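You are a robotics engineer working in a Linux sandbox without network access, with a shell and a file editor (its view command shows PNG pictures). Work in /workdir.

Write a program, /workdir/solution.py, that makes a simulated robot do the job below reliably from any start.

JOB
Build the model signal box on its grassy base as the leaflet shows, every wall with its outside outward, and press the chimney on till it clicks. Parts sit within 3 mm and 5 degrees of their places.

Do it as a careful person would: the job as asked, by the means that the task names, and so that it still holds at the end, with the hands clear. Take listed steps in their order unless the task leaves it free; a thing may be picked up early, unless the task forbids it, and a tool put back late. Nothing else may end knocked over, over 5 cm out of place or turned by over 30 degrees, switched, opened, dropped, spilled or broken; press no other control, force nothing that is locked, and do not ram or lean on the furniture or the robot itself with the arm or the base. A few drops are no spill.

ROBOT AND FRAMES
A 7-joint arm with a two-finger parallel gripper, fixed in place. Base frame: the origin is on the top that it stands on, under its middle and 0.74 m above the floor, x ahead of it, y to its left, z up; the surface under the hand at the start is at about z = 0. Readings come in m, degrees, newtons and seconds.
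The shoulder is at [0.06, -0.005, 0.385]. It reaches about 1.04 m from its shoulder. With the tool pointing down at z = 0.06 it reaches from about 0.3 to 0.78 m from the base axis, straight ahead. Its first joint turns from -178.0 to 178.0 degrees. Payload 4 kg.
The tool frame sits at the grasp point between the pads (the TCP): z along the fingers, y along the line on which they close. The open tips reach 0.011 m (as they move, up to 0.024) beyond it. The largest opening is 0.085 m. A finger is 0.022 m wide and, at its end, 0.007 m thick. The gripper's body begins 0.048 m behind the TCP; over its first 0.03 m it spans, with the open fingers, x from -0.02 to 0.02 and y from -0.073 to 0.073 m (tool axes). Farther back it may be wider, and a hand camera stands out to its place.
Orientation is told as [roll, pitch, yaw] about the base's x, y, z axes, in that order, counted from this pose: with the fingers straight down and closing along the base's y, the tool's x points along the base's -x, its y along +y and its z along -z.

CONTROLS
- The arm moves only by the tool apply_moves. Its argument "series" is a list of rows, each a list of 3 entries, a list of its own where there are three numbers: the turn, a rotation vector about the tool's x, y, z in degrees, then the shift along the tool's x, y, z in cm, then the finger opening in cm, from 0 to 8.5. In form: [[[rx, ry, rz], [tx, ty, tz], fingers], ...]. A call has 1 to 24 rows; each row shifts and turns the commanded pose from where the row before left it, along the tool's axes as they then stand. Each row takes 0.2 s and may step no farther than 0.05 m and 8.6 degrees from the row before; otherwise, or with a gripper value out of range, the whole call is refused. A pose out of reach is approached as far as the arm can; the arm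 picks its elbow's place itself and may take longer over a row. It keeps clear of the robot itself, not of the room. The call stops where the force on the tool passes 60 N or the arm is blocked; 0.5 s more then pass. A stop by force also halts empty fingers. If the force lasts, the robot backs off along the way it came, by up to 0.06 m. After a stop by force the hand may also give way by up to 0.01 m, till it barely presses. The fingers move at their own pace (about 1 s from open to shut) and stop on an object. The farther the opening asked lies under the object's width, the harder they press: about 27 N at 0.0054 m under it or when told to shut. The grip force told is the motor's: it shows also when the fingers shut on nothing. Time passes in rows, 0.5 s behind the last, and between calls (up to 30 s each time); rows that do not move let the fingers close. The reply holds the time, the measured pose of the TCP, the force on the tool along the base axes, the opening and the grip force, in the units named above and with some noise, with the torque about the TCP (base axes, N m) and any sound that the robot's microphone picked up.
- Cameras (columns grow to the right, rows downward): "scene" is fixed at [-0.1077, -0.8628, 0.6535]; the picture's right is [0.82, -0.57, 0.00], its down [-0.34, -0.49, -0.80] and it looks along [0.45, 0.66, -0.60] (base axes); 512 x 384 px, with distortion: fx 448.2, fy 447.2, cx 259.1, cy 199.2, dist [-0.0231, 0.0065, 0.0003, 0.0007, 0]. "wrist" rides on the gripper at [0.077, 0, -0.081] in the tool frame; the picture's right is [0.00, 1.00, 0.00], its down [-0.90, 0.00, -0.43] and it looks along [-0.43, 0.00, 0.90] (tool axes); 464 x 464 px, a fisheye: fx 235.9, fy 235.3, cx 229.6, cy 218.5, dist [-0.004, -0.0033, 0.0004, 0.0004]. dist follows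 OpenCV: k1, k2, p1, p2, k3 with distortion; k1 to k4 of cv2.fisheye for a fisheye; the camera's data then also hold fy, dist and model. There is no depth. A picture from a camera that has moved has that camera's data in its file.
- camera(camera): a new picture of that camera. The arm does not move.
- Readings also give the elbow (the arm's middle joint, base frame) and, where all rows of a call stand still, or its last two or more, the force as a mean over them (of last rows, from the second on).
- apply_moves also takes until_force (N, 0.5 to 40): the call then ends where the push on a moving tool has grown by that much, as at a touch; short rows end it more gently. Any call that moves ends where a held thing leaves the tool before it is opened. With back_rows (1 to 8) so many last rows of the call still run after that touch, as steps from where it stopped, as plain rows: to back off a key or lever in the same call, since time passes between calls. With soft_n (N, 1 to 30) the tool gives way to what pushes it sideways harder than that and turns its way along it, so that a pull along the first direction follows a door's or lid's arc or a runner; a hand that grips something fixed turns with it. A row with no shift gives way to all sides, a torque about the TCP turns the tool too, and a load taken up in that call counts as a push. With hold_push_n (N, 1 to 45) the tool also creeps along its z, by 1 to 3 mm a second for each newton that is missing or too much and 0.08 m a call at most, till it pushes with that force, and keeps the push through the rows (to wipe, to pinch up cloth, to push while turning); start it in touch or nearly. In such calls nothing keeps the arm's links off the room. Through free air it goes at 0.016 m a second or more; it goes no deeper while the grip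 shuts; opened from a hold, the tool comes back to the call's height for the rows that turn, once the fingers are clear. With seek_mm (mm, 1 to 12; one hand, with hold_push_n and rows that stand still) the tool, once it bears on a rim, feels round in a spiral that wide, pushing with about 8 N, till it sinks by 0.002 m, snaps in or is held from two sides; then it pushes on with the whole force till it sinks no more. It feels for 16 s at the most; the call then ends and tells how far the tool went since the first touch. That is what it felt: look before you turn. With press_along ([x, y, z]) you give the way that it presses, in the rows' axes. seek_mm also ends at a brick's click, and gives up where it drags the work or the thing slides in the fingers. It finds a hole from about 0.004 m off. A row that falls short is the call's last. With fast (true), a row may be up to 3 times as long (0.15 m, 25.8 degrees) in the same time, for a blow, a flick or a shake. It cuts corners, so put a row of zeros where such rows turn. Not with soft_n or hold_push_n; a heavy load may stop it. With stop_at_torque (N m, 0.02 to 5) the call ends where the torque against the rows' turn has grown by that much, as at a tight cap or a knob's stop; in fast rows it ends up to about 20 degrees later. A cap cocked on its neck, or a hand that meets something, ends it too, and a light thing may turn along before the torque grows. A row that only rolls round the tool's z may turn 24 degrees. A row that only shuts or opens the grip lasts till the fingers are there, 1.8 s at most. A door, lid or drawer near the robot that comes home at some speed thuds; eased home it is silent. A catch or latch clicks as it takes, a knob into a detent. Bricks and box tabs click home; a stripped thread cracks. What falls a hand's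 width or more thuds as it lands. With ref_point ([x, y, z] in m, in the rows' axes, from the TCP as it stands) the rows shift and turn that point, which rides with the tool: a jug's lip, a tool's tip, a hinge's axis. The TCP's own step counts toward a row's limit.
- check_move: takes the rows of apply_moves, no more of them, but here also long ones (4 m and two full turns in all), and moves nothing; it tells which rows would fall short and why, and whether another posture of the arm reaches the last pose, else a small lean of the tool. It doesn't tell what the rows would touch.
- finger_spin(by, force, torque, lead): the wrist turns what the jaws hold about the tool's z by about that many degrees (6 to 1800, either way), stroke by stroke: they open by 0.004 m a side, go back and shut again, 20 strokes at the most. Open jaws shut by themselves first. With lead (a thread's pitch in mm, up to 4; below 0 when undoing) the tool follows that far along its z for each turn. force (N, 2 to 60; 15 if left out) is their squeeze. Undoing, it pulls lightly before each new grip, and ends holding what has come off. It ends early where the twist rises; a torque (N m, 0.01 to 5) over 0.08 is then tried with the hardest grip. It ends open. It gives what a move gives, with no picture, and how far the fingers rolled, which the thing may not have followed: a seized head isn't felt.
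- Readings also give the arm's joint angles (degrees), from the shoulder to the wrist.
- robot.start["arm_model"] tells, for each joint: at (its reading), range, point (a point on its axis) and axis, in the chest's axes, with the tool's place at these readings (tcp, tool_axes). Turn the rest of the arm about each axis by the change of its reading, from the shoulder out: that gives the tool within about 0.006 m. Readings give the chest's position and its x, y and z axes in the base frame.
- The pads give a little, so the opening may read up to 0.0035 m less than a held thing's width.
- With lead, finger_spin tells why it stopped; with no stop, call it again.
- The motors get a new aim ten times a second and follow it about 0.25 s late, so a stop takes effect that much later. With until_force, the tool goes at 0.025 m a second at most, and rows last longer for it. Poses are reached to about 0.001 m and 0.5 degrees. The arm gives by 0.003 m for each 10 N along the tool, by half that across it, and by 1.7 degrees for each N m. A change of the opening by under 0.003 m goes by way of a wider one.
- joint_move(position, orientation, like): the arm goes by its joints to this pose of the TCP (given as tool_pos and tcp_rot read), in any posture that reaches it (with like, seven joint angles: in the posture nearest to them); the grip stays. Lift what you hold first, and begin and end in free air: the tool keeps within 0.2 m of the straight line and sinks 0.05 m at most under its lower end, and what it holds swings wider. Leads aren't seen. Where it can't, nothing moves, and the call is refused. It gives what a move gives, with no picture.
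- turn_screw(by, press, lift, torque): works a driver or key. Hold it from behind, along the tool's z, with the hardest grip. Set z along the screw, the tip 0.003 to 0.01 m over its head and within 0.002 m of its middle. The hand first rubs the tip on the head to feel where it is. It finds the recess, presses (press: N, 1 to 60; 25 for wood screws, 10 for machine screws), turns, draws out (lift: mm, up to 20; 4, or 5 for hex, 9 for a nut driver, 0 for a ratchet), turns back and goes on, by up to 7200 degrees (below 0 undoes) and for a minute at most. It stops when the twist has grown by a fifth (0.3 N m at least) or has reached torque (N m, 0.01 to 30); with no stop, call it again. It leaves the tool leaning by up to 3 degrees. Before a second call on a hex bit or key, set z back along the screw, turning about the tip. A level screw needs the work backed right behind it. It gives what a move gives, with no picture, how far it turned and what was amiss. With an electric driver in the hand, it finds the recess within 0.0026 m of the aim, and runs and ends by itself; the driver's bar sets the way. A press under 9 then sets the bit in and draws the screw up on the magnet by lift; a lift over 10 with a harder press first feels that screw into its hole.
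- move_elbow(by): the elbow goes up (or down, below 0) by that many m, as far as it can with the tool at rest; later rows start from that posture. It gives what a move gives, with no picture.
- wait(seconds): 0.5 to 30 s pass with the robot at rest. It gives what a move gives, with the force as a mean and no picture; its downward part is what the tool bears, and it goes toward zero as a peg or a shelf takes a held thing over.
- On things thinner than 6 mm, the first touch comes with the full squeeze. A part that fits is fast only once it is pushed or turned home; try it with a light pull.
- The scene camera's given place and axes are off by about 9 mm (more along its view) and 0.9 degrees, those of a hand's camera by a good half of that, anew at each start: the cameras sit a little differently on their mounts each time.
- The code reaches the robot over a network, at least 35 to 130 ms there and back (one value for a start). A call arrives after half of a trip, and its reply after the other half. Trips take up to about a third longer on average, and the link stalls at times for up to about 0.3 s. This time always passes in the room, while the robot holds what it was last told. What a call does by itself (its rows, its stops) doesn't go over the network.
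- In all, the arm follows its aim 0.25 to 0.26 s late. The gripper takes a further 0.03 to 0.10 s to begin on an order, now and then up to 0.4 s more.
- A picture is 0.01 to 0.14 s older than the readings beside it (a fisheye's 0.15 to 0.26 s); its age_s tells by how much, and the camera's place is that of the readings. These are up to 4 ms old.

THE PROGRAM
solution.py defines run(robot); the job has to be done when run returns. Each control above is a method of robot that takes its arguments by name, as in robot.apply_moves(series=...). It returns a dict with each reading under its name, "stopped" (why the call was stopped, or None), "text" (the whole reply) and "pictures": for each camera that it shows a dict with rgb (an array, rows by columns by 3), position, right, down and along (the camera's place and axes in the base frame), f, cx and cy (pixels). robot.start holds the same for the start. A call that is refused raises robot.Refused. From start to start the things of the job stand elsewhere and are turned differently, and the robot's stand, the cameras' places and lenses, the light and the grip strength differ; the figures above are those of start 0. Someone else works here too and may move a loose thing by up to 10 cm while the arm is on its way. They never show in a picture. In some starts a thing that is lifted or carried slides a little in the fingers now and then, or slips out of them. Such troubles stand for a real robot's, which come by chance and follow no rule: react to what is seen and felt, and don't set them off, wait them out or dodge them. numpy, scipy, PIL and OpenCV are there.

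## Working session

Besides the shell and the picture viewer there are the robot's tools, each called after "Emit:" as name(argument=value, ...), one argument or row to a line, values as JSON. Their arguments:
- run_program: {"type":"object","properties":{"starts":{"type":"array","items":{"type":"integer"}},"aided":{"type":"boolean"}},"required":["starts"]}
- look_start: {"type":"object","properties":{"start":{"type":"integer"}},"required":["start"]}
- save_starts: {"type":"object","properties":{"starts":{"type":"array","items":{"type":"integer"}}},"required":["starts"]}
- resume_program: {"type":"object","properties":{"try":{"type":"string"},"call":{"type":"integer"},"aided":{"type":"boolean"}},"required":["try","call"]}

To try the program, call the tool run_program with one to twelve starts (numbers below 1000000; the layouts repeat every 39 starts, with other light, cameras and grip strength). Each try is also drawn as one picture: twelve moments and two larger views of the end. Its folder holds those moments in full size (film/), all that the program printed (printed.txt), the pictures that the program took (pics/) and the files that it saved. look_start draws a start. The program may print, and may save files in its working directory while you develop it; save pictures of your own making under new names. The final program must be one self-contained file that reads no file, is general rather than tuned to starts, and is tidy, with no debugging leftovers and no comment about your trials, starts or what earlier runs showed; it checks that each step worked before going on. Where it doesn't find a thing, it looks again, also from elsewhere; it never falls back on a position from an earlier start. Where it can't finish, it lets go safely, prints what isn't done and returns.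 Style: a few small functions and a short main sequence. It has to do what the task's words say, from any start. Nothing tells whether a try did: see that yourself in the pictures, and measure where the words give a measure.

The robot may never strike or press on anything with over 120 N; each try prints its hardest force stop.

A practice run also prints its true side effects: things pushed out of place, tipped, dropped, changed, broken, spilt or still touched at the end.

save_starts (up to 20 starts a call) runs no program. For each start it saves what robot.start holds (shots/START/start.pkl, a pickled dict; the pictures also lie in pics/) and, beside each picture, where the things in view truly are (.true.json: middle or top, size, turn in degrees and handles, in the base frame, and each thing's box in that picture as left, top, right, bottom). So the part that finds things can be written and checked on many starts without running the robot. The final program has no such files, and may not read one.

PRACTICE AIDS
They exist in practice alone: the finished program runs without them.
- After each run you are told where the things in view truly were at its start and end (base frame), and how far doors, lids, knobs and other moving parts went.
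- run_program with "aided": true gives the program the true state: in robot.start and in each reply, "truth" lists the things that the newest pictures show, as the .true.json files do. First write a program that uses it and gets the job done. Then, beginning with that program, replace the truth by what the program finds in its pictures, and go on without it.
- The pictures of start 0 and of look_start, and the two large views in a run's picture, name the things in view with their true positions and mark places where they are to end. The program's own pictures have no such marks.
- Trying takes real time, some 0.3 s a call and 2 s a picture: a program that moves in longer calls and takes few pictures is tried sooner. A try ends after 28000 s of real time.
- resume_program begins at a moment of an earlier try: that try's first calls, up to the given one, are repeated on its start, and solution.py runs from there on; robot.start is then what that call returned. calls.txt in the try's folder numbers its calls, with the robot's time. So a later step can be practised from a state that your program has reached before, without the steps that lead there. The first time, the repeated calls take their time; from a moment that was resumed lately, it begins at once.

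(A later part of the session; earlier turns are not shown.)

```bash
cd /workdir && cat src/70_work.py
```

```text
# ---------------------------------------------------------------- keeping track of things

SURVEY = (-10, 400), (-50, 600), (-80, 420), (-45, 340), (25, 400), (60, 400)
LOOSE = 'base', 'leaflet', 'rack', 'floor', 'roof', 'board', 'staircase', 'locking frame', 'lever frame', 'chimney', 'stove'


class Bench:
    """The arm, the poses of the things that are known, which thing carries which, and the parts that are in place."""

    def __init__(self, robot):
        self.arm, self.world, self.carrier, self.built = Arm(robot), {'stand': np.eye(4)}, {}, []
        self.held, self.move, self.failed, self.missed = None, None, [], []

    def things(self, *without):
        return things(self.world, *without)

    def middle(self, name):
        return moved(self.world[name], SHAPES[name].middle[None])[0]

    def riders(self, name):
        return [rider for other, under in self.carrier.items() if under == name for rider in (other, *self.riders(other))]

    def update(self, name, T):
        """Notes a new pose. What stands on the thing goes along."""
        for rider in self.riders(name):
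            self.world[rider] = T @ inv(self.world[name]) @ self.world[rider]
        self.world[name] = T

    def forget(self, name):
        self.world.pop(name, None)
        self.carrier.pop(name, None)

    def look_at(self, point, distance, earlier=(), face=(0, 0, 0)):
        """A picture of a point, from near the hand but away from the earlier views, and if need be with a face in sight."""
        def cost(T):
            eye = moved(T, View.mount[None, :3, 3])[0]
            spacing = min([110] + [norm(eye - view.camera[:3, 3]) for view in earlier])
            facing = np.clip(unit(eye - point) @ face, -.5, .6)
            return abs(polar(T)[3] - polar(self.arm.aim)[3]) / 3 - 2 * spacing - 400 * abs(facing) - 100 * (facing > .4)

        self.arm.opening, obstacles = 85, self.things() + self.missed
        self.arm.travel(viewpoint(point, distance, obstacles, cost), obstacles)
        return self.arm.look()

    def look_round(self, turn):
        """Pictures of the whole table from above, from other places at each turn."""
        views = []
        for bearing, radius in SURVEY:
            tool = from_polar(bearing + (0, -12, 10)[turn % 3], radius, 245, (90, 130, 240)[turn % 3], 0, 0)
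            self.arm.travel(tool, self.things() + self.missed)
            views.append(self.arm.look())
        return views

    def stays(self, name, views, least=.35):
        """Whether a thing is still about where it was; its pose is then refined."""
        T, edges = slide(SHAPES[name], self.world[name], views, self.things(name), (3, 2, 1.5, 1.5))
        if edges > least:
            self.update(name, T)
        return edges > least

    def seek(self, name, views, shunned=()):
        """Searches these views for a thing and tells whether it was found. A doubtful find does where none is known."""
        others = self.things(name, *self.riders(name))
        walls = [self.middle(wall) for wall in RACK_SLOTS if wall in self.world and name in set(RACK_SLOTS) - {wall}]
        found = search('full rack' if name == 'rack' else name, views, others, [*shunned, *walls])
        if found and (convincing(found) or name not in self.world or (self.riders(name) and found.colours > .7)):
            self.update(name, found.pose)
            return True
        return False


def take_stock(bench, views):
    """Searches these views for the things that are not known yet, or that are no longer where they were."""
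    world = bench.world
    for name in LOOSE:
        if name in bench.built or name == bench.held:
            continue
        new = name not in world
        if new or slide(SHAPES[name], world[name], views, bench.things(name))[1] < .3:
            bench.seek(name, views)
        if new and name == 'rack' and name in world:
            world.update({wall: world[name] @ pose((x, y, 6)) for wall, (x, y) in RACK_SLOTS.items()})
            bench.carrier.update(dict.fromkeys(RACK_SLOTS, name))
        if new and name == 'board' and {'board', 'floor'} < set(world):
            world[name] = min((world[name] @ pose(z=turn) for turn in (0, 180)),
                              key=lambda T: norm((T @ pose((-45, -48, 0)) - world['floor'])[:2, 3]))


def survey(bench, turn):
    """Finds the room and the base, and sets the camera's mount on the base. Gives the views from above."""
    views, close = bench.look_round(turn), []
    bench.world['room'] = room_corner(views, bench.things())
    if not (bench.seek('base', views) and bench.seek('leaflet', views)):
        raise Trouble('it is not to be seen')
    while len(close) < 4:
        close.append(bench.look_at(bench.world['base'][:3, 3] + (0, 0, 50), 200, close))
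    bench.world['base'], edges = calibrate(SHAPES['base'], bench.world['base'], close + views, bench.things('base'))
    if edges < .5 or any(slide(SHAPES['base'], bench.world['base'], [view], bench.things('base'), [1.5], .1)[1] < .35 for view in close):
        raise Trouble('the views of it disagree')
    bench.forget('leaflet')
    return views


def get_ready(bench):
    """Surveys the table, anew if that fails, and finds the things on it."""
    mount = View.mount
    for turn in range(5):
        bench.world, View.mount = {'stand': np.eye(4)}, mount
        try:
            return take_stock(bench, survey(bench, turn))
        except Trouble as trouble:
            print(f'base: {trouble}')
    raise Trouble('the base is not to be seen clearly')


def fit_snugly(bench, name, views):
    """The sighting of a part that can only shift a little in its seat."""
    T, others = bench.world[name], bench.things(name)
    return sighting(*fit_edges(SHAPES[name], T, views, others, (1, 1, .2, .5, .2, .7)), evidence_near(name, T, views, others))


def sight(bench, name, views, was):
    """Refines a part's pose from close views. Tells whether it is there. One that was felt into its seat is trusted to sit."""
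    T, others = bench.world[name], bench.things(name)
    found = (settle_wall if stands(name, T) else settle)(name, T, views, others)
    if bench.carrier.get(name) == PLACES[name][0] and in_place(bench.world, name):
        snug = fit_snugly(bench, name, views)
        if snug.edges > max(.3, .8 * found.edges) and snug.colours > max(.6, .7 * found.colours):
            bench.world[name] = snug.pose
            return True
    there = found.edges > .4 and found.colours > .7 or found.edges > .5 and found.colours > 0 and name in RACK_SLOTS
    if there:
        bench.world[name] = oriented(name, found.pose, was, views, others) if name in RACK_SLOTS else found.pose
    return there


def inspect(bench, name, was):
    """Close views of a part, and whether they show it. After trouble, or for a wall that is not upright, it takes two."""
    T, views = bench.world[name], []
    plain = not bench.failed and (T[2, 2] > .96 or name not in RACK_SLOTS)
    for decisive in plain, True:
        views.append(bench.look_at(bench.middle(name), 130 + SHAPES[name].radius / 2, views, -T[:3, 1] * stands(name, T)))
        if decisive and sight(bench, name, views, was):
            return views, True
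    return views, False


def locate(bench, name):
    """Makes sure of a part's pose with close views, and gives these. Where it isn't, the search goes farther and farther."""
    refuted, was = [], bench.world.get(name, np.eye(4))
    for turn in range(6):
        views, there = inspect(bench, name, was) if name in bench.world else ([], False)
        if there:
            bench.missed = []
            return views
        if views:
            refuted.append(bench.middle(name))
            bench.missed = bench.missed or [(SHAPES[name], bench.world[name])]
        carrier = bench.carrier.get(name)
        if turn % 2 == 0 and views and (not carrier or bench.stays(carrier, views, .25)) and bench.seek(name, views):
            bench.carrier.pop(name, None)
            continue
        views = bench.look_round(turn)
        take_stock(bench, views)
        if not carrier or norm(bench.middle(name) - refuted[-1]) < 3:
            bench.forget(name)
            bench.seek(name, views, refuted[1:])
    raise Trouble('it is nowhere to be seen')


# ---------------------------------------------------------------- handling parts

HOVER = 58 + SLIDE
NUDGES = (0, 0), (0, 0), (.8, 0), (-.8, 0), (0, .8), (0, -.8), (1.5, 0), (-1.5, 0), (0, 1.5), (0, -1.5)
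RACK_NUDGES = [(0, y) for y in (0, 1.2, -1.2, 2.4, -2.4, 3.6, -3.6)]


def pick(bench, name, move, views):
    """Takes a part as the move says, and lifts it."""
    arm, others = bench.arm, bench.things(name)
    tool, arm.opening = move.start @ move.grasp, float(move.opening)
    arm.travel(pose(way_out(tool) * 45) @ tool, bench.things())
    views = [*views, arm.look()]
    found = (settle_wall(name, move.start, views, others) if stands(name, move.start)
             else judged(move.start, evidence_near(name, move.start, views, others), others))
    if found.edges < .35 or np.greater(apart(found.pose, move.start), (8, 10)).any():
        raise Trouble('it is not where it was')
    bench.world[name], tool = found.pose, found.pose @ move.grasp
    arm.creep(pose(way_out(tool) * 32) @ tool, within=.7)
    if arm.feel(tool[:3, 3] - arm.tool[:3, 3], 5, 4):
        raise Trouble('the fingers met something')
    arm.creep(tool, within=.6)
    arm.grip(0)
    if not -min(4, move.width / 2) < arm.width - move.width < 2.5:
        arm.grip(move.opening)
        raise Trouble('the fingers missed it')
    grasp = move.grasp @ twist(untwist(inv(tool) @ arm.tool) * (1, 0, 1, 0, 1, 0))
    arm.load, bench.held, bench.move = [(SHAPES[name], inv(grasp))], name, move._replace(start=found.pose, grasp=grasp)
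    bench.forget(name)
    if arm.feel((0, 0, 40), 12, 5):
        raise Trouble('it does not lift')


def lookouts(move, aside):
    """Tool poses from which the camera sees the goal of a held part."""
    at = move.goal[:3, 3]
    for height in HOVER, HOVER + 50:
        tools = [pose(at + (0, 0, height), z=turn) @ pose(-at) @ move.goal @ move.grasp for turn in (0, 40, -40, 80, -80)]
        yield next(filter(reachable, np.array(tools) @ pose((-aside, 0, 0))), tools[0])


def approach(bench, name, host):
    """Carries the held part towards its goal, and makes sure of the pose of the thing that is to take it."""
    seat = inv(bench.world[host]) @ bench.move.goal
    for turn in range(4):
        views = []
        for tool in lookouts(bench.move, 100 if SHAPES[name].radius > 80 else 0):
            bench.arm.travel(tool, bench.things())
            views.append(bench.arm.look())
            if bench.stays(host, views, .25 if host == 'rack' else .35):
                bench.move = bench.move._replace(goal=bench.world[host] @ seat)
                return
        if host in bench.built and (turn == 2 or bench.stays('base', views)):
            bench.built.remove(host)
            raise Trouble(f'the {host} is not as it was')
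        if turn or not bench.seek('rack' if host == 'rack' else 'base', views):
            take_stock(bench, bench.look_round(turn))
        bench.move = redirected(bench.world, name, bench.move, [bench.world[host] @ seat])
    raise Trouble(f'the {host} is not to be seen clearly')


def lower(arm, goal, grasp, entry):
    """Lowers the held part towards its goal till it touches. Gives the height that is left, if it has not slid."""
    seat, shape = goal @ grasp, arm.load[0][0]
    corners = moved(goal, shape.corners)
    foot = moved(inv(seat), corners[corners[:, 2] < corners[:, 2].min() + 1]).mean(0)
    height = arm.tool[2, 3] - seat[2, 3]
    for low, step, force in (entry + SLIDE + 2, 8, 5), (entry + 3, 1.5, 3), (entry - 4, 1, 4), (SLIDE + 2, 4, 6), (3, 1.5, 4), (-4 if entry else -30, 1, 4):
        if low < height - .5:
            if height > entry:
                arm.creep(raised(seat, height), foot, .35 if step < 2 else 1)
            if arm.feel((0, 0, low - height), force, step):
                return arm.tool[2, 3] - seat[2, 3]
            height = low
    raise Trouble('there is nothing under it')


def insert(arm, goal, grasp, entry, nudges):
    """Feels the held part into its seat, and tells whether it went in just as it should.
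    As it may have slid in the fingers, a touch beside the seat tells the rim's height."""
    def again(x, y, height):
        arm.follow(line(arm.aim, raised(arm.aim, height + 3 - (arm.tool - goal @ grasp)[2, 3])))
        return lower(arm, pose(x * np.cross(goal[:3, 1], (0, 0, 1)) + y * goal[:3, 1]) @ goal, grasp, entry)

    first, inside = lower(arm, goal, grasp, entry), entry / 3 if entry < 20 else SLIDE + 2
    if first < inside:
        return abs(first) < 1.5
    if entry < 20:
        rim = again(4, 4, first + entry)
        inside = max(entry / 3, max(rim, first) - entry / 2)
    elif first > entry - 3:
        rim = first
    else:
        raise Trouble('it jams')
    if not any(again(x, y, max(rim, first)) < inside for x, y in nudges):
        raise Trouble('it does not go in')
    return False


def press(arm, till_click):
    """Pushes the held part home."""
    for force in (8, 14, 20, 28) if till_click else (7,):
        arm.feel((0, 0, -8), force)
        if not till_click or 'snap' in arm.heard or 'click' in arm.heard:
            return
    raise Trouble('it does not click')


def put(bench, name, final):
    """Takes the held part to its goal, which is its place or a stopover, and lets go there. Tells whether it felt just right."""
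    arm = bench.arm
    host, _, entry = PLACES[name] if final else ('rack', None, 9) if stands(name, bench.move.goal) else (None, None, 0)
    if host:
        approach(bench, name, host)
    goal, grasp, arm.heard = bench.move.goal, bench.move.grasp, ''
    if np.greater(apart(arm.aim, raised(goal @ grasp, HOVER)), (8, 3)).any():
        arm.travel(raised(goal @ grasp, HOVER), bench.things())
    smooth = host and insert(arm, goal, grasp, entry, NUDGES if final else RACK_NUDGES)
    if host:
        press(arm, final and name == 'chimney')
        bench.carrier[name] = host
    else:
        lower(arm, goal, grasp, entry)
    bench.world[name] = goal
    arm.grip(bench.move.release)
    bench.held = None
    arm.follow(line(arm.aim, raised(arm.aim, 30), 8) + [raised(arm.aim, 60)], rest=2)
    return smooth


def seated(bench, name):
    """Whether a picture from where the hand is shows the part just as it should sit."""
    snug = fit_snugly(bench, name, [bench.arm.look()])
    if convincing(snug) and snug.edges > .48:
        bench.world[name] = snug.pose
        return in_place(bench.world, name)
    return False


def in_place(world, name):
    middle = pose(SHAPES[name].middle)
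    return any(np.less(apart(world[name] @ middle, T @ middle), (2, 3 + 5 * (name == 'stove'))).all()
               for T in alike(name, place(world, name)))


def recover(bench, turn):
    """After trouble: backs off, looks round, and sets a part down if it is still in the hand."""
    arm, name, move = bench.arm, bench.held, bench.move
    arm.follow([], rest=2)
    T = arm.tool @ inv(move.grasp) if name else None
    if arm.width < 1.5:
        arm.load = []
    if arm.feel((0, 0, 40), 10, 10):
        withdraw(arm)
    if name and not arm.load:
        bench.held, bench.world[name] = None, raised(T, move.start[2, 3] - T[2, 3])
    if turn > 2 or not bench.held:
        take_stock(bench, bench.look_round(turn))
    if bench.held:
        ways = [stances(name, like)[0] for like in (move.start, move.goal)[::-1 if move.width == 5 else 1]]
        bench.move = redirected(bench.world, name, move, [wait for way in ways for wait in stopovers({**bench.world, name: T}, name, way)])
        put(bench, name, False)


def carry(bench, name, move, views, final):
    """Makes a move with a part. Tells whether it surely sits in its place after that."""
    bench.failed.append(move.start @ move.grasp)
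    pick(bench, name, move, views)
    smooth = put(bench, name, final)
    if not final:
        bench.failed = []
    return final and smooth and seated(bench, name)


def set_aside(bench, name):
    """Moves a part that is not handy to the bare table, if it can, while the house is still low."""
    world = bench.world
    if name not in world or not handy(world, name):
        views = locate(bench, name)
        ways = [] if handy(world, name) else [rests(name)[0], stances(name, world[name])[0]]
        move = next((move for way in ways
                     for move in moves(name, world[name], stopovers(world, name, way), things(world, name), 62, bench.failed)), None)
        if move:
            carry(bench, name, move, views, False)
    return True


def build_in(bench, name):
    """Makes one move with a part. Tells whether it is in its place now, or has to wait for the part that takes it."""
    host = PLACES[name][0]
    if host not in ['base', *bench.built]:
        return True
    views = locate(bench, name)
    if not in_place(bench.world, name):
        plans = ((stops, plan(bench.world, name, stops, bench.failed)) for stops in range(4))
        stops, move = next((pair for pair in plans if pair[1]), (0, None))
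        if not move:
            raise Trouble('there is no way to take it')
        if not carry(bench, name, move, views, not stops):
            return False
    bench.carrier[name], bench.failed = host, []
    bench.built.append(name)
    return True


def persist(step, bench, name):
    """Repeats a step with a part till it is done, and starts over after trouble."""
    trouble = None
    for turn in range(16):
        try:
            if trouble:
                recover(bench, turn)
            trouble = None
            if step(bench, name):
                return
        except Trouble as error:
            trouble = error
            print(f'{name}: {trouble}')
    raise Trouble(f'the {name} keeps failing')


def withdraw(arm):
    """Lets go of whatever is held, at the first touch below it, and lifts the hand clear."""
    if arm.load:
        arm.load = []
        arm.feel((0, 0, -arm.tool[2, 3]), 4, 3)
        arm.grip(arm.width + 10)
    arm.feel((0, 0, 100), 10, 20)


def run(robot):
    bench = Bench(robot)
    try:
        get_ready(bench)
        for name in 'stove', 'lever frame', 'chimney':
            persist(set_aside, bench, name)
        for name in [*PLACES] * 3:
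            if name not in bench.built:
                persist(build_in, bench, name)
    except (Trouble, robot.Refused) as trouble:
        print(f'Stopped: {trouble}')
    withdraw(bench.arm)
    if len(bench.built) < len(PLACES):
        print('Not in place:', ', '.join(name for name in PLACES if name not in bench.built))
```

```bash
cd /workdir && cat dev_common.py dev_drop.py lib.py ed.py lg.sh; cat test_orient2.py ori_eval.py
```

```text
import pickle, time, traceback, sys
np.set_printoptions(suppress=True,linewidth=250,precision=2)
CALLS=[0]; LAST={}
def short(x):
    if isinstance(x,Sighting): return f'S(c{x.colours:.2f} e{x.edges:.2f} {untwist(x.pose)})'
    if isinstance(x,Move): return f'Move(grasp {untwist(x.grasp)} w{x.width} o{x.opening} r{x.release} lean {lean(x.start@x.grasp):.0f}/{lean(x.goal@x.grasp):.0f} goal {untwist(x.goal)})'
    if isinstance(x,np.ndarray) and x.shape==(4,4): return str(untwist(x))
    if isinstance(x,(float,np.floating)): return f'{x:.2f}'
    if isinstance(x,tuple): return '('+', '.join(map(short,x))+')'
    if isinstance(x,Shape): return [k for k,S in SHAPES.items() if S is x][0]
    if isinstance(x,list): return f'[{len(x)}]'
    return str(x)
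def log(*a):
    print(f'[{CALLS[0]} v{LAST.get("view")}]',*map(short,a),file=open('log.txt','a'))
class Counted:
    def __init__(self,robot): self._r=robot
    def __getattr__(self,k):
        a=getattr(self._r,k)
        if k in('start','Refused'): return a
        def f(**kw):
            CALLS[0]+=1; r=a(**kw); LAST['time']=r.get('time',LAST.get('time'))
            if 'would fall short' in r: log('SHORT',r['would fall short'][:90])
            if r.get('heard'): log('HEARD',r['heard'])
            if r.get('stopped') and 'as much as was asked' not in str(r['stopped']): log('STOPPED',r['stopped'])
            with open('replies.txt','a') as o: o.write(f'{CALLS[0]} {k} '+str({q:(v if q!='series' else (len(v),np.round(np.sum([x[1] for x in v],0)*10,2).tolist(),v[-1][2])) for q,v in kw.items()})+' -> '+re.sub(r'(elbow|chest|joints allow)[^|]*\|?','',str(r.get('text')).replace('\n',' | '))[:700]+'\n')
            return r
        return f
import re
_count=itertools.count(); SEEN={}
def look(self):
    r=self.robot.camera(camera='wrist'); p=r['pictures']['wrist']
    v=View(p,self.tool,round(max(self.width,0)),self.load); v.number=LAST['view']=next(_count); b=LAST['bench']
    q={k:x for k,x in p.items() if k!='rgb'}; q['png']=cv2.imencode('.png',p['rgb'])[1]
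    pickle.dump(dict(picture=q,tool=self.tool,opening=round(max(self.width,0)),load=[(short(S),T) for S,T in self.load],mount=View.mount,truth=r.get('truth'),time=LAST.get('time'),world=dict(b.world),built=list(b.built),carrier=dict(b.carrier)),open(f'v{v.number:03d}.pkl','wb'))
    return v
Arm.look=look
def traced(name,show,owner=None):
    f=getattr(owner,name) if owner else globals()[name]
    def g(*a,**k):
        try: r=f(*a,**k)
        except Trouble as e: log(name,*[a[i] for i in show],'TROUBLE',e); raise
        if sys._getframe(1).f_code.co_name not in('oriented','merit','settle','<genexpr>','<listcomp>','judged','settle_big','settle_wall','search','plan','handy') or name=='lower' or (name=='plan' and sys._getframe(1).f_code.co_name=='<genexpr>'): log(name,*[a[i] for i in show],'->',r)
        return r
    setattr(owner,name,g) if owner else globals().__setitem__(name,g)
for n,show in dict(search=[0],settle=[0],settle_wall=[0],judged=[],slide=[0],calibrate=[],plan=[1,2],lower=[],press=[],pick=[1],put=[1,2],seated=[1],fit_snugly=[1],recover=[],redirected=[1],room_corner=[]).items(): traced(n,show)
_persist=persist
def persist(step,bench,name):
    pickle.dump(dict(world=bench.world,built=bench.built,carrier=bench.carrier,mount=View.mount,aim=bench.arm.aim,opening=bench.arm.opening,calls=CALLS[0]),open(f'c{len(bench.built):02d}.pkl','wb'))
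    log('=====',len(bench.built),step.__name__,name,'time',LAST.get('time'),'cpu',round(time.process_time()))
    _persist(step,bench,name)
traced('unwind',[],Arm); traced('handy',[1]); traced('oriented',[0])
_init=Bench.__init__
def __init(self,robot): LAST['bench']=self; _init(self,robot)
Bench.__init__=__init
_print=print
def print(*a,**k):
    if 'file' not in k: log('PRINT',*a)
    _print(*a,**k)
    if 'file' not in k:
        SEEN[a[0]]=SEEN.get(a[0],0)+1
        if SEEN[a[0]]==4: raise Trouble('dev cap')
_run=run
def run(robot):
    robot=Counted(robot)
    try: _run(robot)
    except Exception: traceback.print_exc(file=open('log.txt','a')); print('CRASH',repr(sys.exc_info()[1]))
    log('===== end time',LAST.get('time'),'cpu',round(time.process_time())); LAST['bench'].arm.look()


# dev: drops each listed part once on its way, then lets the program recover
DROP=list(RACK_SLOTS); _dropped=set(); _follow=Arm.follow
def follow(self,path,rest=0,**o):
    b=LAST['bench']
    if self.load and b.held in DROP and b.held not in _dropped and len(path)>5 and not o and norm((path[-1]-path[0])[:2,3])>100:
        _dropped.add(b.held); rng=np.random.default_rng(int(abs(self.tool[0,3])*1000)); k=rng.integers(1,len(path)-1)
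        op=self.opening; rows=self.rows([self.aim,*path[:k+2]]); rows[-2][2]=rows[-1][2]=self.hold/10+1.2
        self.note(self.robot.apply_moves(series=rows[:24])); self.aim=self.tool; log('SABOTAGE',b.held,self.tool[:3,3].round())
        self.note(self.robot.apply_moves(series=[[[0,0,0],[0,0,0],0]])); self.hold=self.width
        raise Trouble('it has slipped')
    return _follow(self,path,rest,**o)
Arm.follow=follow
_persist2=persist
def persist(step,bench,name):
    if len(bench.built)>=13: raise Trouble('enough')
    _persist2(step,bench,name)
import os; os.environ['OMP_NUM_THREADS']='1'; os.environ['OPENBLAS_NUM_THREADS']='1'
import glob,pickle,time,sys,json,re
exec(compile(''.join(open(f).read() for f in sorted(glob.glob('/workdir/src/*.py'))),'/workdir/_all.py','exec'))
open('/workdir/_all.py','w').write(''.join(open(f).read() for f in sorted(glob.glob('/workdir/src/*.py'))))
from base import load,save,grid,cat,bright,rot_of,camR,start,truth
np.set_printoptions(suppress=True,linewidth=200,precision=2)
cv2.setNumThreads(1)
def wire(view,things,im=None,z=2,col=(0,255,255)):
    im=bright(cv2.resize(view.rgb,None,fx=z,fy=z,interpolation=cv2.INTER_CUBIC)) if im is None else im
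    for S,T in things:
        eye=moved(inv(T),view.camera[None,:3,3])[0]; P,tan,f,g=S.edges; up=S.planes[:,:3]@eye+S.planes[:,3]>0
        keep=(up[f]!=up[g])|(up[f]&((S.planes[f,:3]*S.planes[g,:3]).sum(1)<0.88)); P=P[keep]
        if not len(P): continue
        P=P[S.cast(eye,unit(P-eye))[0]>norm(P-eye,axis=1)-0.3]
        for u in (view.project(moved(T,P))+.5)*z-.5:
            if np.abs(u).max()<5000: cv2.circle(im,tuple(np.round(u).astype(int)),0 if z<3 else 1,col,-1)
    return im
def loadview(f):
    d=load(f); p=dict(d['picture']); p['rgb']=cv2.imdecode(p['png'],1)
    v=View(p,d['tool'],d['opening'],[(SHAPES[k],T) for k,T in d.get('load',[])]); v.d=d
    return v
TRUE_NAMES={'grassy kit base':'base','windowed long brick wall':'windowed wall','plain long brick wall':'plain long wall','plain short brick wall':'plain short wall','cabin floor':'floor','round stove':'stove','slate roof':'roof','brick staircase':'staircase','brick chimney':'chimney','signal box leaflet':'leaflet'}
def true_world(things):
    w={}
    for t in things:
        n=TRUE_NAMES.get(t['name'],t['name'])
        if n not in SHAPES: continue
        w[n]=pose(np.array(t['centre'])*1000,z=t['yaw'])@pose(-SHAPES[n].middle)
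    return w
def crop(view,shape,T,n=300,things=None,pad=10):
    uv=view.project(moved(T,shape.corners)); lo,hi=uv.min(0)-pad,uv.max(0)+pad; z=n/(hi-lo).max(); mid=(lo+hi)/2
    A=np.array([[z,0,n/2-z*mid[0]],[0,z,n/2-z*mid[1]]]); im=bright(cv2.warpAffine(view.rgb,A,(n,n),flags=cv2.INTER_CUBIC))
    for S,T in things if things is not None else [(shape,T)]:
        eye=moved(inv(T),view.camera[None,:3,3])[0]; P,tan,f,g=S.edges; up=S.planes[:,:3]@eye+S.planes[:,3]>0
        keep=(up[f]!=up[g])|(up[f]&((S.planes[f,:3]*S.planes[g,:3]).sum(1)<0.88)); P=P[keep]
        if not len(P): continue
        P=P[S.cast(eye,unit(P-eye))[0]>norm(P-eye,axis=1)-0.3]
        for u in view.project(moved(T,P))@A[:,:2].T+A[:,2]:
            if np.abs(u).max()<5000: cv2.circle(im,tuple(np.round(u).astype(int)),1 if z>4 else 0,(0,255,255),-1)
    return im
log=lambda *a:None
def true_of(v,name):
    for t in v.d['truth'] or []:
        if TRUE_NAMES.get(t['name'],t['name'])==name: return t
def run_view(run,s,i):
    v=loadview(f'/workdir/runs/{run:03d}_start{s}/v{i:03d}.pkl'); View.mount=v.d['mount']
    f=f'/workdir/runs/{run:03d}_start{s}/w{i:03d}.pkl'
    v.w=pickle.load(open(f,'rb')) if os.path.exists(f) else None
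    return v
def label(im,t): cv2.putText(im,t,(4,14),0,.45,(255,255,0),1); return im
def sub(f,a,b):
    s=open(f).read(); assert s.count(a)==1,(f,a,s.count(a)); open(f,'w').write(s.replace(a,b))
def sub(f,a,b):
    f='/workdir/'+f; s=open(f).read(); assert s.count(a)==1,(f,a,s.count(a)); open(f,'w').write(s.replace(a,b))
def cut(f,a,b,new):
    f='/workdir/'+f; s=open(f).read(); i=s.index(a); j=s.index(b,i) if b else len(s); open(f,'w').write(s[:i]+new+s[j:])
#!/bin/bash
# lg.sh RUN START FROMPATTERN [N]
sed -n "/$3/,\$p" runs/$1_start$2/log.txt | grep -v "slide \(leaf\|rack\|roof\|board\|lock\|lever\|chim\|stove\|stair\)\|recover ->\|press ->\|PRINT" | sed -e 's/  */ /g' -e 's/\(\.[0-9]\)[0-9]/\1/g' | awk '/ lower -> /{printf "%s ", $NF; next} {print}' | cut -c1-175 | head -${4:-30}
from lib import *
def hits(e,T):
    at=np.flatnonzero(e.view.shows(e.pixels.reshape(-1,2)))
    depth,face=e.shape.cast(moved(inv(T),e.view.camera[None,:3,3])[0],e.rays[at]@T[:3,:3]); hit=depth<e.depth[at]+3
    return at[hit],face[hit]
MEAN=np.array([c[:3] for c in COLOURS.values()])
out=[]
for a in sys.argv[1:]:
    run,s=map(int,a.split(':')); N=len(glob.glob(f'runs/{run:03d}_start{s}/v*.pkl')); count=collections.Counter()
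    for i in range(11,N):
        v=run_view(run,s,i); W=v.d['world']
        if v.d['load']: continue
        for n in RACK_SLOTS:
            if n not in W or 'plain' in n: continue
            t=true_of(v,n); S=SHAPES[n]; c=moved(W[n],S.middle[None])[0]
            if not t or t['tilt']>2 or norm(np.array(t['centre'])*1000-c)>2 or W[n][2,2]<.9: continue
            d=v.camera[:3,3]-c; face=-unit(d)@W[n][:3,1]; key=(n,face>0)
            if norm(d)>210 or abs(face)<.35 or count[key]>1 or norm(v.project(c[None])[0]-v.centre)>150: continue
            th=things(W,n); ev=evidence_near(n,W[n],[v],th); mid=pose(S.middle); T0,e=fit_edges(S,W[n],[v],th,np.array([1,.7,.1,1,.05,.5]),(2,1.5))
            if ev[0].exact(T0)[1]<1500: continue
            count[key]+=1; r=[]
            for q in (pose(),pose(x=180),pose(y=180),pose(z=180)):
                T=T0@mid@q@inv(mid); at,f=hits(ev[0],T); big=abs(S.planes[f,1])>.9; M=MEAN[S.colours[f]][big]; O=ev[0].tones[at][big]
                cc=[np.corrcoef(M[:,k],O[:,k])[0,1] if M[:,k].std()>1e-3 else 0 for k in range(3)]
                r.append([sighting(T,1,ev).colours,slide(S,T,[v],th,[1.5],.1)[1],*cc])
            out.append(dict(a=a,i=i,n=n,face=face,r=np.array(r)))
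pickle.dump(out,open(f'ori_{sys.argv[1]}.pkl','wb'))
import pickle,glob,numpy as np
np.set_printoptions(suppress=True,linewidth=220,precision=2)
D=sum((pickle.load(open(f,'rb')) for f in glob.glob('ori_2*.pkl')),[])
for n in dict.fromkeys(d['n'] for d in D):
  for side in (True,False):
    R=np.array([d['r'] for d in D if d['n']==n and (d['face']>0)==side])
    if not len(R): continue
    wrong=[1,2,3] if side else ([1,2,3] if 'glazed' in n else [1,3])
    m=R[:,0]-R[:,wrong].max(1); print(f'{n[:14]:14s}','out' if side else 'in ',len(R),'min',m.min(0),'10%',np.percentile(m,10,axis=0),'med',np.median(m,0),'true',np.median(R[:,0],0))
```

```bash
cd /workdir && ls ori_* && python ori_eval.py; cat why.py test_case.py drops.py final_truth.py; ls runs | tail -30
```

```text
ori_25:16.pkl
ori_25:30.pkl
ori_eval.py
short glazed w out 25 min [-0.55 -0.07 -0.19 -0.22 -0.03] 10% [-0.32 -0.04 -0.18 -0.1   0.12] med [ 0.05 -0.   -0.02  0.18  0.21] true [1.95 0.79 0.47 0.62 0.7 ]
short glazed w in  17 min [ 0.11 -0.07 -0.96  0.62  0.09] 10% [ 0.17 -0.07 -0.91  0.64  0.16] med [ 0.22  0.   -0.84  0.68  0.17] true [ 1.67  0.74 -0.31  0.82  0.78]
brick door wal out 23 min [ 0.13 -0.11  0.05  0.18  0.09] 10% [ 0.15 -0.06  0.13  0.19  0.12] med [0.27 0.01 0.2  0.21 0.18] true [2.72 0.72 0.52 0.88 0.68]
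boarded door w out 18 min [ 0.57 -0.11  0.78  0.82  0.87] 10% [ 0.8  -0.08  0.81  0.83  0.88] med [ 0.89 -0.01  0.87  0.87  0.91] true [2.21 0.72 0.87 0.87 0.91]
boarded door w in  16 min [ 0.64  0.03 -0.14 -0.06 -0.18] 10% [ 0.66  0.13 -0.13 -0.04 -0.16] med [ 0.68  0.18 -0.1   0.02 -0.1 ] true [1.65 0.84 0.   0.   0.  ]
long boarded w out 23 min [-0.22 -0.16  0.14  0.19 -0.04] 10% [-0.09 -0.12  0.51  0.43  0.73] med [ 0.09 -0.01  0.6   0.75  0.82] true [1.36 0.75 0.6  0.75 0.82]
long boarded w in  29 min [ 0.13 -0.13 -0.14 -0.12 -0.05] 10% [ 0.14  0.   -0.13 -0.06 -0.02] med [ 0.15  0.04 -0.11 -0.03 -0.  ] true [1.01 0.88 0.   0.   0.  ]
windowed wall  out 22 min [ 0.16 -0.12 -0.07  0.1   0.01] 10% [ 0.21 -0.1  -0.05  0.12  0.04] med [ 0.28 -0.05  0.02  0.14  0.06] true [ 2.99  0.68 -0.04  0.79  0.6 ]
long glazed wa out 25 min [-0.35 -0.08 -0.08 -0.28  0.09] 10% [-0.28 -0.04 -0.06 -0.18  0.12] med [-0.05 -0.01  0.05  0.17  0.19] true [1.93 0.79 0.6  0.45 0.63]
long glazed wa in  16 min [ 0.3  -0.01 -1.02  0.44  0.05] 10% [ 0.31  0.02 -0.98  0.47  0.05] med [ 0.33  0.05 -0.94  0.52  0.07] true [ 2.7   0.84 -0.36  0.77  0.79]
from lib import *
def why(W,n):
    tools,widths,costs=grasps(n); S=SHAPES[n]; T=W[n]; P=T@tools
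    b,r,z,yaw=polar(P)[:4]; lowest=moved(P,np.array([(11,0,12),(-11,0,12),(-45,0,-80),(112,0,-80)]))[...,2].min(-1)
    ok=np.ones(len(P),bool)
    for k,m in dict(lean=lean(P)<62,level=abs(P[:,2,1])<.72,radius=r>252,far=np.hypot(r,z+70)<716,yaw=abs(yaw-180)<160,bend=wrist_bend(P)[1]<105,lowest=lowest>0,poss=possible(P)).items():
        ok&=m; print(k,ok.sum(),end=' | ')
    print('lean',np.unique(lean(P[ok]).round()),'widths',np.unique(widths[ok]))
    C=collections.Counter()
    for j in np.flatnonzero(ok)[::max(1,ok.sum()//150)]:
        o=min(85,widths[j]+4); hit=[k for k in W if k!=n and not all(clear(pose(way_out(P[j])*h)@P[j],o,[(SHAPES[k],W[k])],1) for h in (0,12,30,60))]
        if not clear(P[j],o,[],1): hit=['table']
        if not clear(P[j],o,[(S,T)],1) and hit!=['table']: hit.append('self')
        C[(round(lean(P[j])/10)*10,round(widths[j]),*hit)]+=1
    print(sorted(C.items()))
if __name__=='__main__':
  for a in sys.argv[1:]:
    r,s,i,n=a.split(':'); v=run_view(int(r),int(s),int(i)); W=v.d['world']; n=[k for k in SHAPES if k.startswith(n)][0]; print(a); why(W,n)
from lib import *
def chain(W,n):
    W=dict(W); o=''; t=time.time()
    for k in range(5):
        for stops in range(4):
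            m=plan(W,n,stops)
            if m: break
        else: o+='!!NO'; break
        o+=f'{stops}: w{m.width:.0f} {lean(m.start@m.grasp):.0f}/{lean(m.goal@m.grasp):.0f} yaw {polar(m.start@m.grasp)[3]:.0f} o{m.opening-m.width:.0f}; '; W[n]=m.goal
        if not stops: break
    return o+f' {time.time()-t:.0f}s'
if __name__=='__main__':
  for a in sys.argv[1:]:
    r,s,i,n=a.split(':'); v=run_view(int(r),int(s),int(i)); W=v.d['world']; n=[k for k in SHAPES if k.startswith(n)][0]
    if PLACES[n][0]=='floor' and 'floor' not in v.d['built']:
        print(a,[ (lean(m.start@m.grasp),m.opening) for m in itertools.islice(moves(n,W[n],stopovers(W,n,rests(n)[0]),things(W,n),62,[]),1)]); continue
    print(a,chain(W,n),flush=True)
from lib import *
for f in sorted(glob.glob('runs/0*_start*/log.txt')):
    run,s=map(int,re.search(r'(\d+)_start(\d+)',f).groups())
    if run in(22,23) or run<int(sys.argv[1]): continue
    for l in open(f):
        m=re.match(r'\[(\d+) v(\d+)\] STOPPED (.*held thing left)',l)
        if not m: continue
        i=int(m[2]); v=run_view(run,s,i); 
        try: v2=[run_view(run,s,k) for k in range(i+1,i+7)]
        except Exception: continue
        n=[k for k in PLACES if k in v.d['world'] and k not in v2[0].d['world'] or k in v.d['world'] and k in v2[0].d['world'] and apart(v.d['world'][k],v2[0].d['world'][k])[0]>1 or v.d['load'] and v.d['load'][0][0]==k]
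        if not n: print(run,s,i,'?'); continue
        n=n[0]; a=true_of(v,n); b=next((true_of(u,n) for u in v2 if true_of(u,n)),None)
        rp=[x for x in open(f'runs/{run:03d}_start{s}/replies.txt') if x.startswith(m[1]+' ')][0]
        print(run,s,n,m[3][:18],'from',a and a['centre'],'to',b and (b['centre'],b['tilt']),'stop at',re.search(r'tool_pos: \[.*?\]',rp)[0][10:],re.search(r"\((\d+), ",rp)[1],'rows')
from lib import *
def final(run,s):
    last={}
    for f in sorted(glob.glob(f'runs/{run:03d}_start{s}/v*.pkl')):
        for t in load(f)['truth'] or []: last[TRUE_NAMES.get(t['name'],t['name'])]=t
    B=true_world([last['base']])['base']; W={'base':B}; out=[]
    for n in PLACES:
        W[n]=place(W,n); c=moved(W[n],SHAPES[n].middle[None])[0]; t=last[n]; e=(np.array(t['centre'])*1000-c)@B[:3,:3]
        if norm(e)>2.2 or t['tilt']>2: out.append(f'{n} {e.round(1)} tilt {t["tilt"]}')
    print(run,s,'; '.join(out)[:400] or 'all in place')
if __name__=='__main__':
    for s in map(int,sys.argv[2:]): final(int(sys.argv[1]),s)
023_start0
023_start17
023_start2
023_start20
023_start24
023_start31
024_start1
024_start10
024_start17
024_start20
024_start21
024_start24
024_start3
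024_start31
024_start34
024_start35
024_start36
024_start8
025_start1
025_start13
025_start15
025_start16
025_start17
025_start22
025_start23
025_start28
025_start30
025_start34
025_start35
025_start36
```

```bash
cd /workdir && grep -n "=====\|PRINT" runs/025_start15/log.txt | cut -c1-150 | tail -12; ./lg.sh 025 15 "STOPPED.*held thing" 40; ./lg.sh 025 22 "build_in lever" 12; cat test_lying.py test_fallen.py
```

```text
83:[228 v32] ===== 5 build_in windowed wall time 397.90 cpu 119
92:[242 v34] PRINT windowed wall: it has slipped
111:[284 v45] PRINT windowed wall: the fingers met something
128:[323 v54] PRINT windowed wall: the fingers met something
145:[364 v63] PRINT windowed wall: the fingers missed it
206:[504 v105] PRINT windowed wall: it is nowhere to be seen
275:[653 v151] PRINT windowed wall: it is nowhere to be seen
336:[794 v193] PRINT windowed wall: it is nowhere to be seen
415:[967 v245] PRINT windowed wall: it is nowhere to be seen
416:[967 v245] PRINT Stopped: dev cap
417:[968 v245] PRINT Not in place: windowed wall, floor, stove, lever frame, boarded door wall, long boarded wall, short glazed wall, long glazed wall
418:[968 v245] ===== end time 1651.20 cpu 507
[242 v34] STOPPED stopped in row 8: the held thing left the tool; the commanded pose is now the measured one
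[242 v34] put windowed wall True TROUBLE it has slipped
[262 v40] slide base -> ([310.7 32.0 0. -0. -0. -94.4], 0.7)
[262 v40] slide floor -> ([ 272.9 -178.8 12.2 0.1 0.5 -94.9], 0.7)
[269 v42] settle_wall windowed wall -> S(c-2.4 e0.1 [331.2 223.6 5.1 19.0 -19.2 -90.7])
[269 v42] search windowed wall -> S(c3.2 e0.7 [314.7 434.4 17.4 69.4 -69.0 -69.0])
[277 v44] settle windowed wall -> S(c3.7 e0.8 [314.7 434.3 17.9 69.4 -68.5 -69.9 ])
[277 v44] oriented windowed wall -> [314.7 434.3 17.9 69.4 -68.5 -69.9 ]
[277 v44] plan windowed wall 0 -> None
[277 v44] plan windowed wall 1 -> Move(grasp [-3.9 19.6 28. 87.7 23.5 23.5] w56.0 o68.0 r68.0 lean 29/60 goal [310.8 272.2 67. -69.2 69.3 69.2])
[282 v45] judged -> S(c3.6 e0.6 [314.5 434.4 17.4 65.0 -65.1 -71.9])
[284 v45] pick windowed wall TROUBLE the fingers met something
[304 v51] slide base -> ([310.0 32.0 0. -0. -0. -94.3], 0.7)
[304 v51] slide floor -> ([ 272.7 -178.1 12.2 0.1 0.5 -94.8], 0.7)
[312 v53] settle windowed wall -> S(c3.4 e0.7 [258.1 434.3 17.9 69.7 69.4 69.2])
[312 v53] oriented windowed wall -> [314.1 434.2 17.5 69.1 -68.8 -69.6]
[312 v53] plan windowed wall 0 -> None
[312 v53] plan windowed wall 1 -> Move(grasp [ -3.9 19.6 28. -29.5 110.4 -110.4 ] w56.0 o68.0 r68.0 lean 30/60 goal [362.8 272.2 67. -69.2 69.3 69.2])
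[316 v54] judged -> S(c3.5 e0.7 [314.0 434.3 17.8 69.0 -69.1 -69.4 ])
[323 v54] pick windowed wall TROUBLE the fingers met something
[344 v60] slide base -> ([310.3 31.8 0. -0. -0. -94.4], 0.7)
[344 v60] slide floor -> ([ 272.9 -178.4 12.2 0.1 0.5 -94.8], 0.7)
[352 v62] settle windowed wall -> S(c3.3 e0.8 [258.5 434.5 17.4 69.2 69.3 69.3])
[352 v62] oriented windowed wall -> [314.5 434.6 17.4 69.3 -69.2 -69.2]
[352 v62] plan windowed wall 0 -> None
[352 v62] plan windowed wall 1 -> Move(grasp [-3.9 20.8 28. 87.7 23.5 23.5] w56.0 o68.0 r68.0 lean 30/60 goal [310.8 272.2 67. -69.2 69.3 69.2])
[357 v63] judged -> S(c3.2 e0.7 [314.3 434.7 17.1 67.0 -66.7 -70.9])
[364 v63] pick windowed wall TROUBLE the fingers missed it
[384 v69] slide base -> ([310.8 31.9 0. -0. -0. -94.4], 0.7)
[384 v69] slide floor -> ([ 273.1 -178.8 12.2 0.1 0.5 -95.0], 0.7)
[392 v71] settle windowed wall -> S(c-0.9 e0.1 [238.0 426.2 -6.7 -27.9 29.3 -65.9])
[392 v71] search windowed wall -> S(c1.7 e0.6 [138.2 448.5 3.8 42.1 37.8 83.2])
[400 v73] settle windowed wall -> S(c0.0 e0.0 [156.7 428.5 -33.7 3.3 94.4 147.3])
[418 v79] slide base -> ([310.6 32.2 0. -0. -0. -94.4], 0.7)
[418 v79] slide floor -> ([ 272.9 -178.7 12.2 0.1 0.5 -94.8], 0.6)
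[418 v79] search windowed wall -> S(c0.8 e0.2 [554.8 320.3 3.6 85.4 15.5 14.8])
[425 v81] settle windowed wall -> S(c0.3 e0.0 [ 594.7 280.1 5.8 20.9 -118.1 -112.8])
[425 v81] search windowed wall -> S(c2.3 e0.7 [385.0 377.3 33.9 -81.3 -89.4 64.0])
[433 v83] settle windowed wall -> S(c0.0 e0.0 [384.5 368.2 -12.3 76.9 -48.4 -53.6])
[452 v89] slide base -> ([310.6 31.5 0. -0. -0. -94.3], 0.7)
[339 v43] ===== 8 build_in lever frame time 573.5 cpu 121
[343 v44] settle lever frame -> S(c3.4 e0.6 [ 307.1 -572.6 0. -0. 0. 64.1])
[343 v44] plan lever frame 0 -> Move(grasp [ 2.5 0. 27.1 -0. -174. -0. ] w13.8 o25.8 r25.8 lean 6/6 goal [ 279.1 -111.5 80.0 -0.0 0.0 -86.6])
[347 v45] judged -> S(c3.4 e0.6 [ 307.2 -572.6 0. -0. 0. 64.2 ])
[361 v45] pick lever frame -> None
[365 v46] slide floor -> ([ 299.3 -118.2 74.0 -0.0 0.0 -86.5], 0.6)
2.0 3.0 1.8 2.0 1.8 1.9 1.8 1.9 2.0 1.8 2.7 1.9 [475 v46] put lever frame True TROUBLE it does not go in
[477 v46] redirected lever frame TROUBLE the hand cannot take it there
[477 v46] recover TROUBLE the hand cannot take it there
[479 v46] redirected lever frame TROUBLE the hand cannot take it there
[479 v46] recover TROUBLE the hand cannot take it there
[500 v52] slide base -> ([ 298.8 -118.5 0. 0. 0. -86.4], 0.7)
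from test_plan import *
rng=np.random.default_rng(int(sys.argv[1]))
for it in range(int(sys.argv[2])):
    s=rng.integers(39); W=layout(s); n=list(RACK_SLOTS)[rng.integers(8)]
    for k in PLACES:
        if k==n: break
        W[k]=place(W,k)
    while True:
        p=(W['rack'][:3,3]+W['base'][:3,3])/2+np.r_[rng.uniform(-200,200),rng.uniform(-300,300),0]
        T=rested(SHAPES[n],pose(p+(0,0,18),z=rng.uniform(0,360))@rests(n)[rng.integers(1,3)],things(W,n))
        if sunk(SHAPES[n],T,things(W,n))<.01 and gap(moved(T,SHAPES[n].points),things(W,n),0)>-1: break
    W[n]=T; o=f'{s} {n[:14]} at {moved(T,SHAPES[n].middle[None])[0].round()}: '; t=time.time()
    for k in range(5):
        for stops in range(4):
            m=plan(W,n,stops)
            if m: break
        else: o+='!!NO'; break
        o+=f'{stops}: w{m.width:.0f} {lean(m.start@m.grasp):.0f}/{lean(m.goal@m.grasp):.0f} o{m.opening-m.width:.0f}; '; W[n]=m.goal
        if not stops: break
    print(o,round(time.time()-t),flush=True)
from lib import *
def events(run,s):
    ev=[(int(m[1]),m[2]) for m in re.finditer(r'\[\d+ v(\d+)\] (?:SABOTAGE|PRINT) (.*? wall)(?: \[|: it has slipped)',open(f'runs/{run:03d}_start{s}/log.txt').read())]
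    if (run,s)==(23,17): ev+=[(155,'brick door wall'),(97,'plain long wall'),(146,'plain long wall')]
    for i0,n in sorted(set(ev)):
        t0=None; sv=[]; cl=[]
        for i in range(i0+1,i0+30):
            if not os.path.exists(f'runs/{run:03d}_start{s}/v{i:03d}.pkl'): break
            v=run_view(run,s,i); v.i=i; t=true_of(v,n)
            if v.d['load'] or (t and t0 and norm(np.subtract(t['centre'],t0['centre']))>.003): break
            t0=t0 or t
            if v.tool[2,3]>300: sv.append(v)
            elif t and norm(v.camera[:3,3]-np.array(t['centre'])*1000)<260: cl.append(v)
        if t0: yield n,t0,sv[:6],cl
def err(n,T,t):
    tilt=np.degrees(np.arccos(np.clip(T[2,2],-1,1)))
    return f"d{norm(moved(T,SHAPES[n].middle[None])[0]-np.array(t['centre'])*1000):.1f} t{abs(abs(tilt-90)-abs(t['tilt']-90)):.0f}"
if __name__=='__main__':
  for a in sys.argv[1:]:
    run,s=map(int,a.split(':'))
    for n,t,sv,cl in events(run,s):
        if t['tilt']<15: continue
        W=(sv or cl)[-1].d['world']; O=things(W,n); t0=time.time(); out=f"{s} v{(sv or cl)[0].i} {n[:13]} z{t['foot_top_z']} tilt {t['tilt']}:"
        f=search(n,sv or cl[:2],O,[moved(W[k],SHAPES[k].middle[None])[0] for k in RACK_SLOTS if k in W and k!=n])
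        if f:
            out+=f' search {err(n,f.pose,t)} e{f.edges:.2f} c{f.colours:.1f}'
            for k in 1,2:
                if len(cl)>=k: g=settle(n,f.pose,cl[:k],O); out+=f' | {k}: {err(n,g.pose,t)} e{g.edges:.2f} c{g.colours:.1f}'
        print(out,f'{time.time()-t0:.0f}s',flush=True)
```

```bash
cd /workdir && python drops.py 13 2>&1 | cut -c1-200 | head -30; cat test_plan.py
```

```text
14 12 locking frame stopped in row 12: from [0.072, -0.494, 0.013] to ([0.216, -0.392, 0.015], 90) stop at [0.2971, -0.2586, 0.1453] 17 rows
14 3 plain short wall stopped in row 8:  from [0.426, -0.135, 0.271] to ([0.45, -0.278, 0.013], 91) stop at [0.4222, -0.3682, 0.3202] 12 rows
16 18 33 ?
16 26 windowed wall stopped in row 12: from [0.313, 0.235, 0.034] to ([0.429, 0.18, 0.006], 93) stop at [0.4406, 0.1185, 0.1434] 23 rows
16 6 stove stopped in row 2:  from [0.448, -0.458, 0.308] to ([0.112, -0.419, 0.018], 0) stop at [0.1286, -0.4146, 0.3177] 2 rows
16 6 stove stopped in row 10: from [0.338, -0.536, 0.311] to ([0.237, -0.09, 0.008], 88) stop at [0.0413, -0.4197, 0.3199] 10 rows
16 7 27 ?
24 21 roof stopped in row 8:  from [0.393, -0.375, 0.03] to ([0.36, -0.383, 0.03], 0) stop at [0.3722, -0.3418, 0.1869] 24 rows
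24 35 staircase stopped in row 3:  from [0.303, -0.093, 0.182] to ([0.47, 0.175, 0.011], 90) stop at [0.502, 0.1691, 0.1301] 3 rows
24 35 floor stopped in row 8:  from [0.08, -0.542, 0.031] to ([0.101, -0.534, 0.032], 3) stop at [0.1282, -0.4903, 0.1372] 22 rows
24 36 windowed wall stopped in row 2:  from [0.297, 0.278, 0.034] to ([0.298, 0.276, 0.034], 0) stop at [0.2985, 0.2578, 0.0961] 2 rows
24 36 windowed wall stopped in row 2:  from [0.298, 0.276, 0.034] to ([0.296, 0.276, 0.034], 0) stop at [0.2985, 0.2722, 0.1104] 14 rows
24 36 boarded door wall stopped in row 8:  from [0.206, 0.132, 0.031] to ([0.168, 0.065, 0.007], 96) stop at [0.2737, 0.1042, 0.1512] 16 rows
25 15 windowed wall stopped in row 8:  from [0.311, 0.436, 0.034] to ([0.289, 0.434, 0.018], 90) stop at [0.3398, 0.2472, 0.1606] 14 rows
25 16 38 ?
25 36 61 ?
from lib import *
View.mount=load('runs/008_start17/v000.pkl')['mount']
SIDE=int(os.environ.get('SIDE',1))
def layout(s):
    tr={TRUE_NAMES.get(k,k):t for k,t in truth(s).items()}; W=true_world(truth(s).values()); W['base'][2,3]=0
    dy=round((W['plain long wall'][1,3]-236)/50)*50; dx=-50 if s==20 else 0
    W['rack']=W['plain long wall']@pose((68,-78,-6)); W['board']=pose((300+dx,-415+dy,0),z=-90)
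    for k,(x,y) in RACK_SLOTS.items(): W[k]=W['rack']@pose((x,y,6))
    W['leaflet']=pose((570+dx,-120+dy,0),z=-90); W['room']=pose((660+dx,590+dy,0)); W['stand']=np.eye(4)
    for k,t in tr.items():
        if k in W and t['tilt']>45:
            R=rests(k)[SIDE]; W[k]=pose((*np.array(t['centre'][:2])*1000,0),z=t['yaw'])@R
        elif k in PLACES and k not in RACK_SLOTS:
            lo=moved(W[k],SHAPES[k].corners)[:,2].min(); W[k]=raised(W[k],max(0,-lo))
    return W
if __name__=='__main__':
  for s in map(int,sys.argv[1:]):
    W=layout(s); o=f'{s}: '; t0=time.time()
    for n in PLACES:
        if n not in W: o+=f'[{n} missing] '; W[n]=place(W,n); continue
        for k in range(4):
            t=time.time()
            try:
                viewpoint(moved(W[n],SHAPES[n].middle[None])[0],140+SHAPES[n].radius/2,things(W),lambda T:0)
                for stops in range(4):
                    m=plan(W,n,stops)
                    if m: break
                else: raise Trouble('no grasp')
                final=not stops
            except Trouble as e: o+=f'!!{n}: {e} '; W[n]=place(W,n); break
            a,b=lean(m.start@m.grasp),lean(m.goal@m.grasp); t=time.time()-t
            if not final or max(a,b)>20 or t>3 or min(m.opening,m.release)-m.width<7: o+=f"{n[:12]}{'' if final else '*'} {a:.0f}/{b:.0f} o{m.opening-m.width:.0f}/{m.release-m.width:.0f}"+(f' {t:.0f}s' if t>3 else '')+'; '
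            W[n]=m.goal
            if final: break
    print(o,round(time.time()-t0),flush=True)
```

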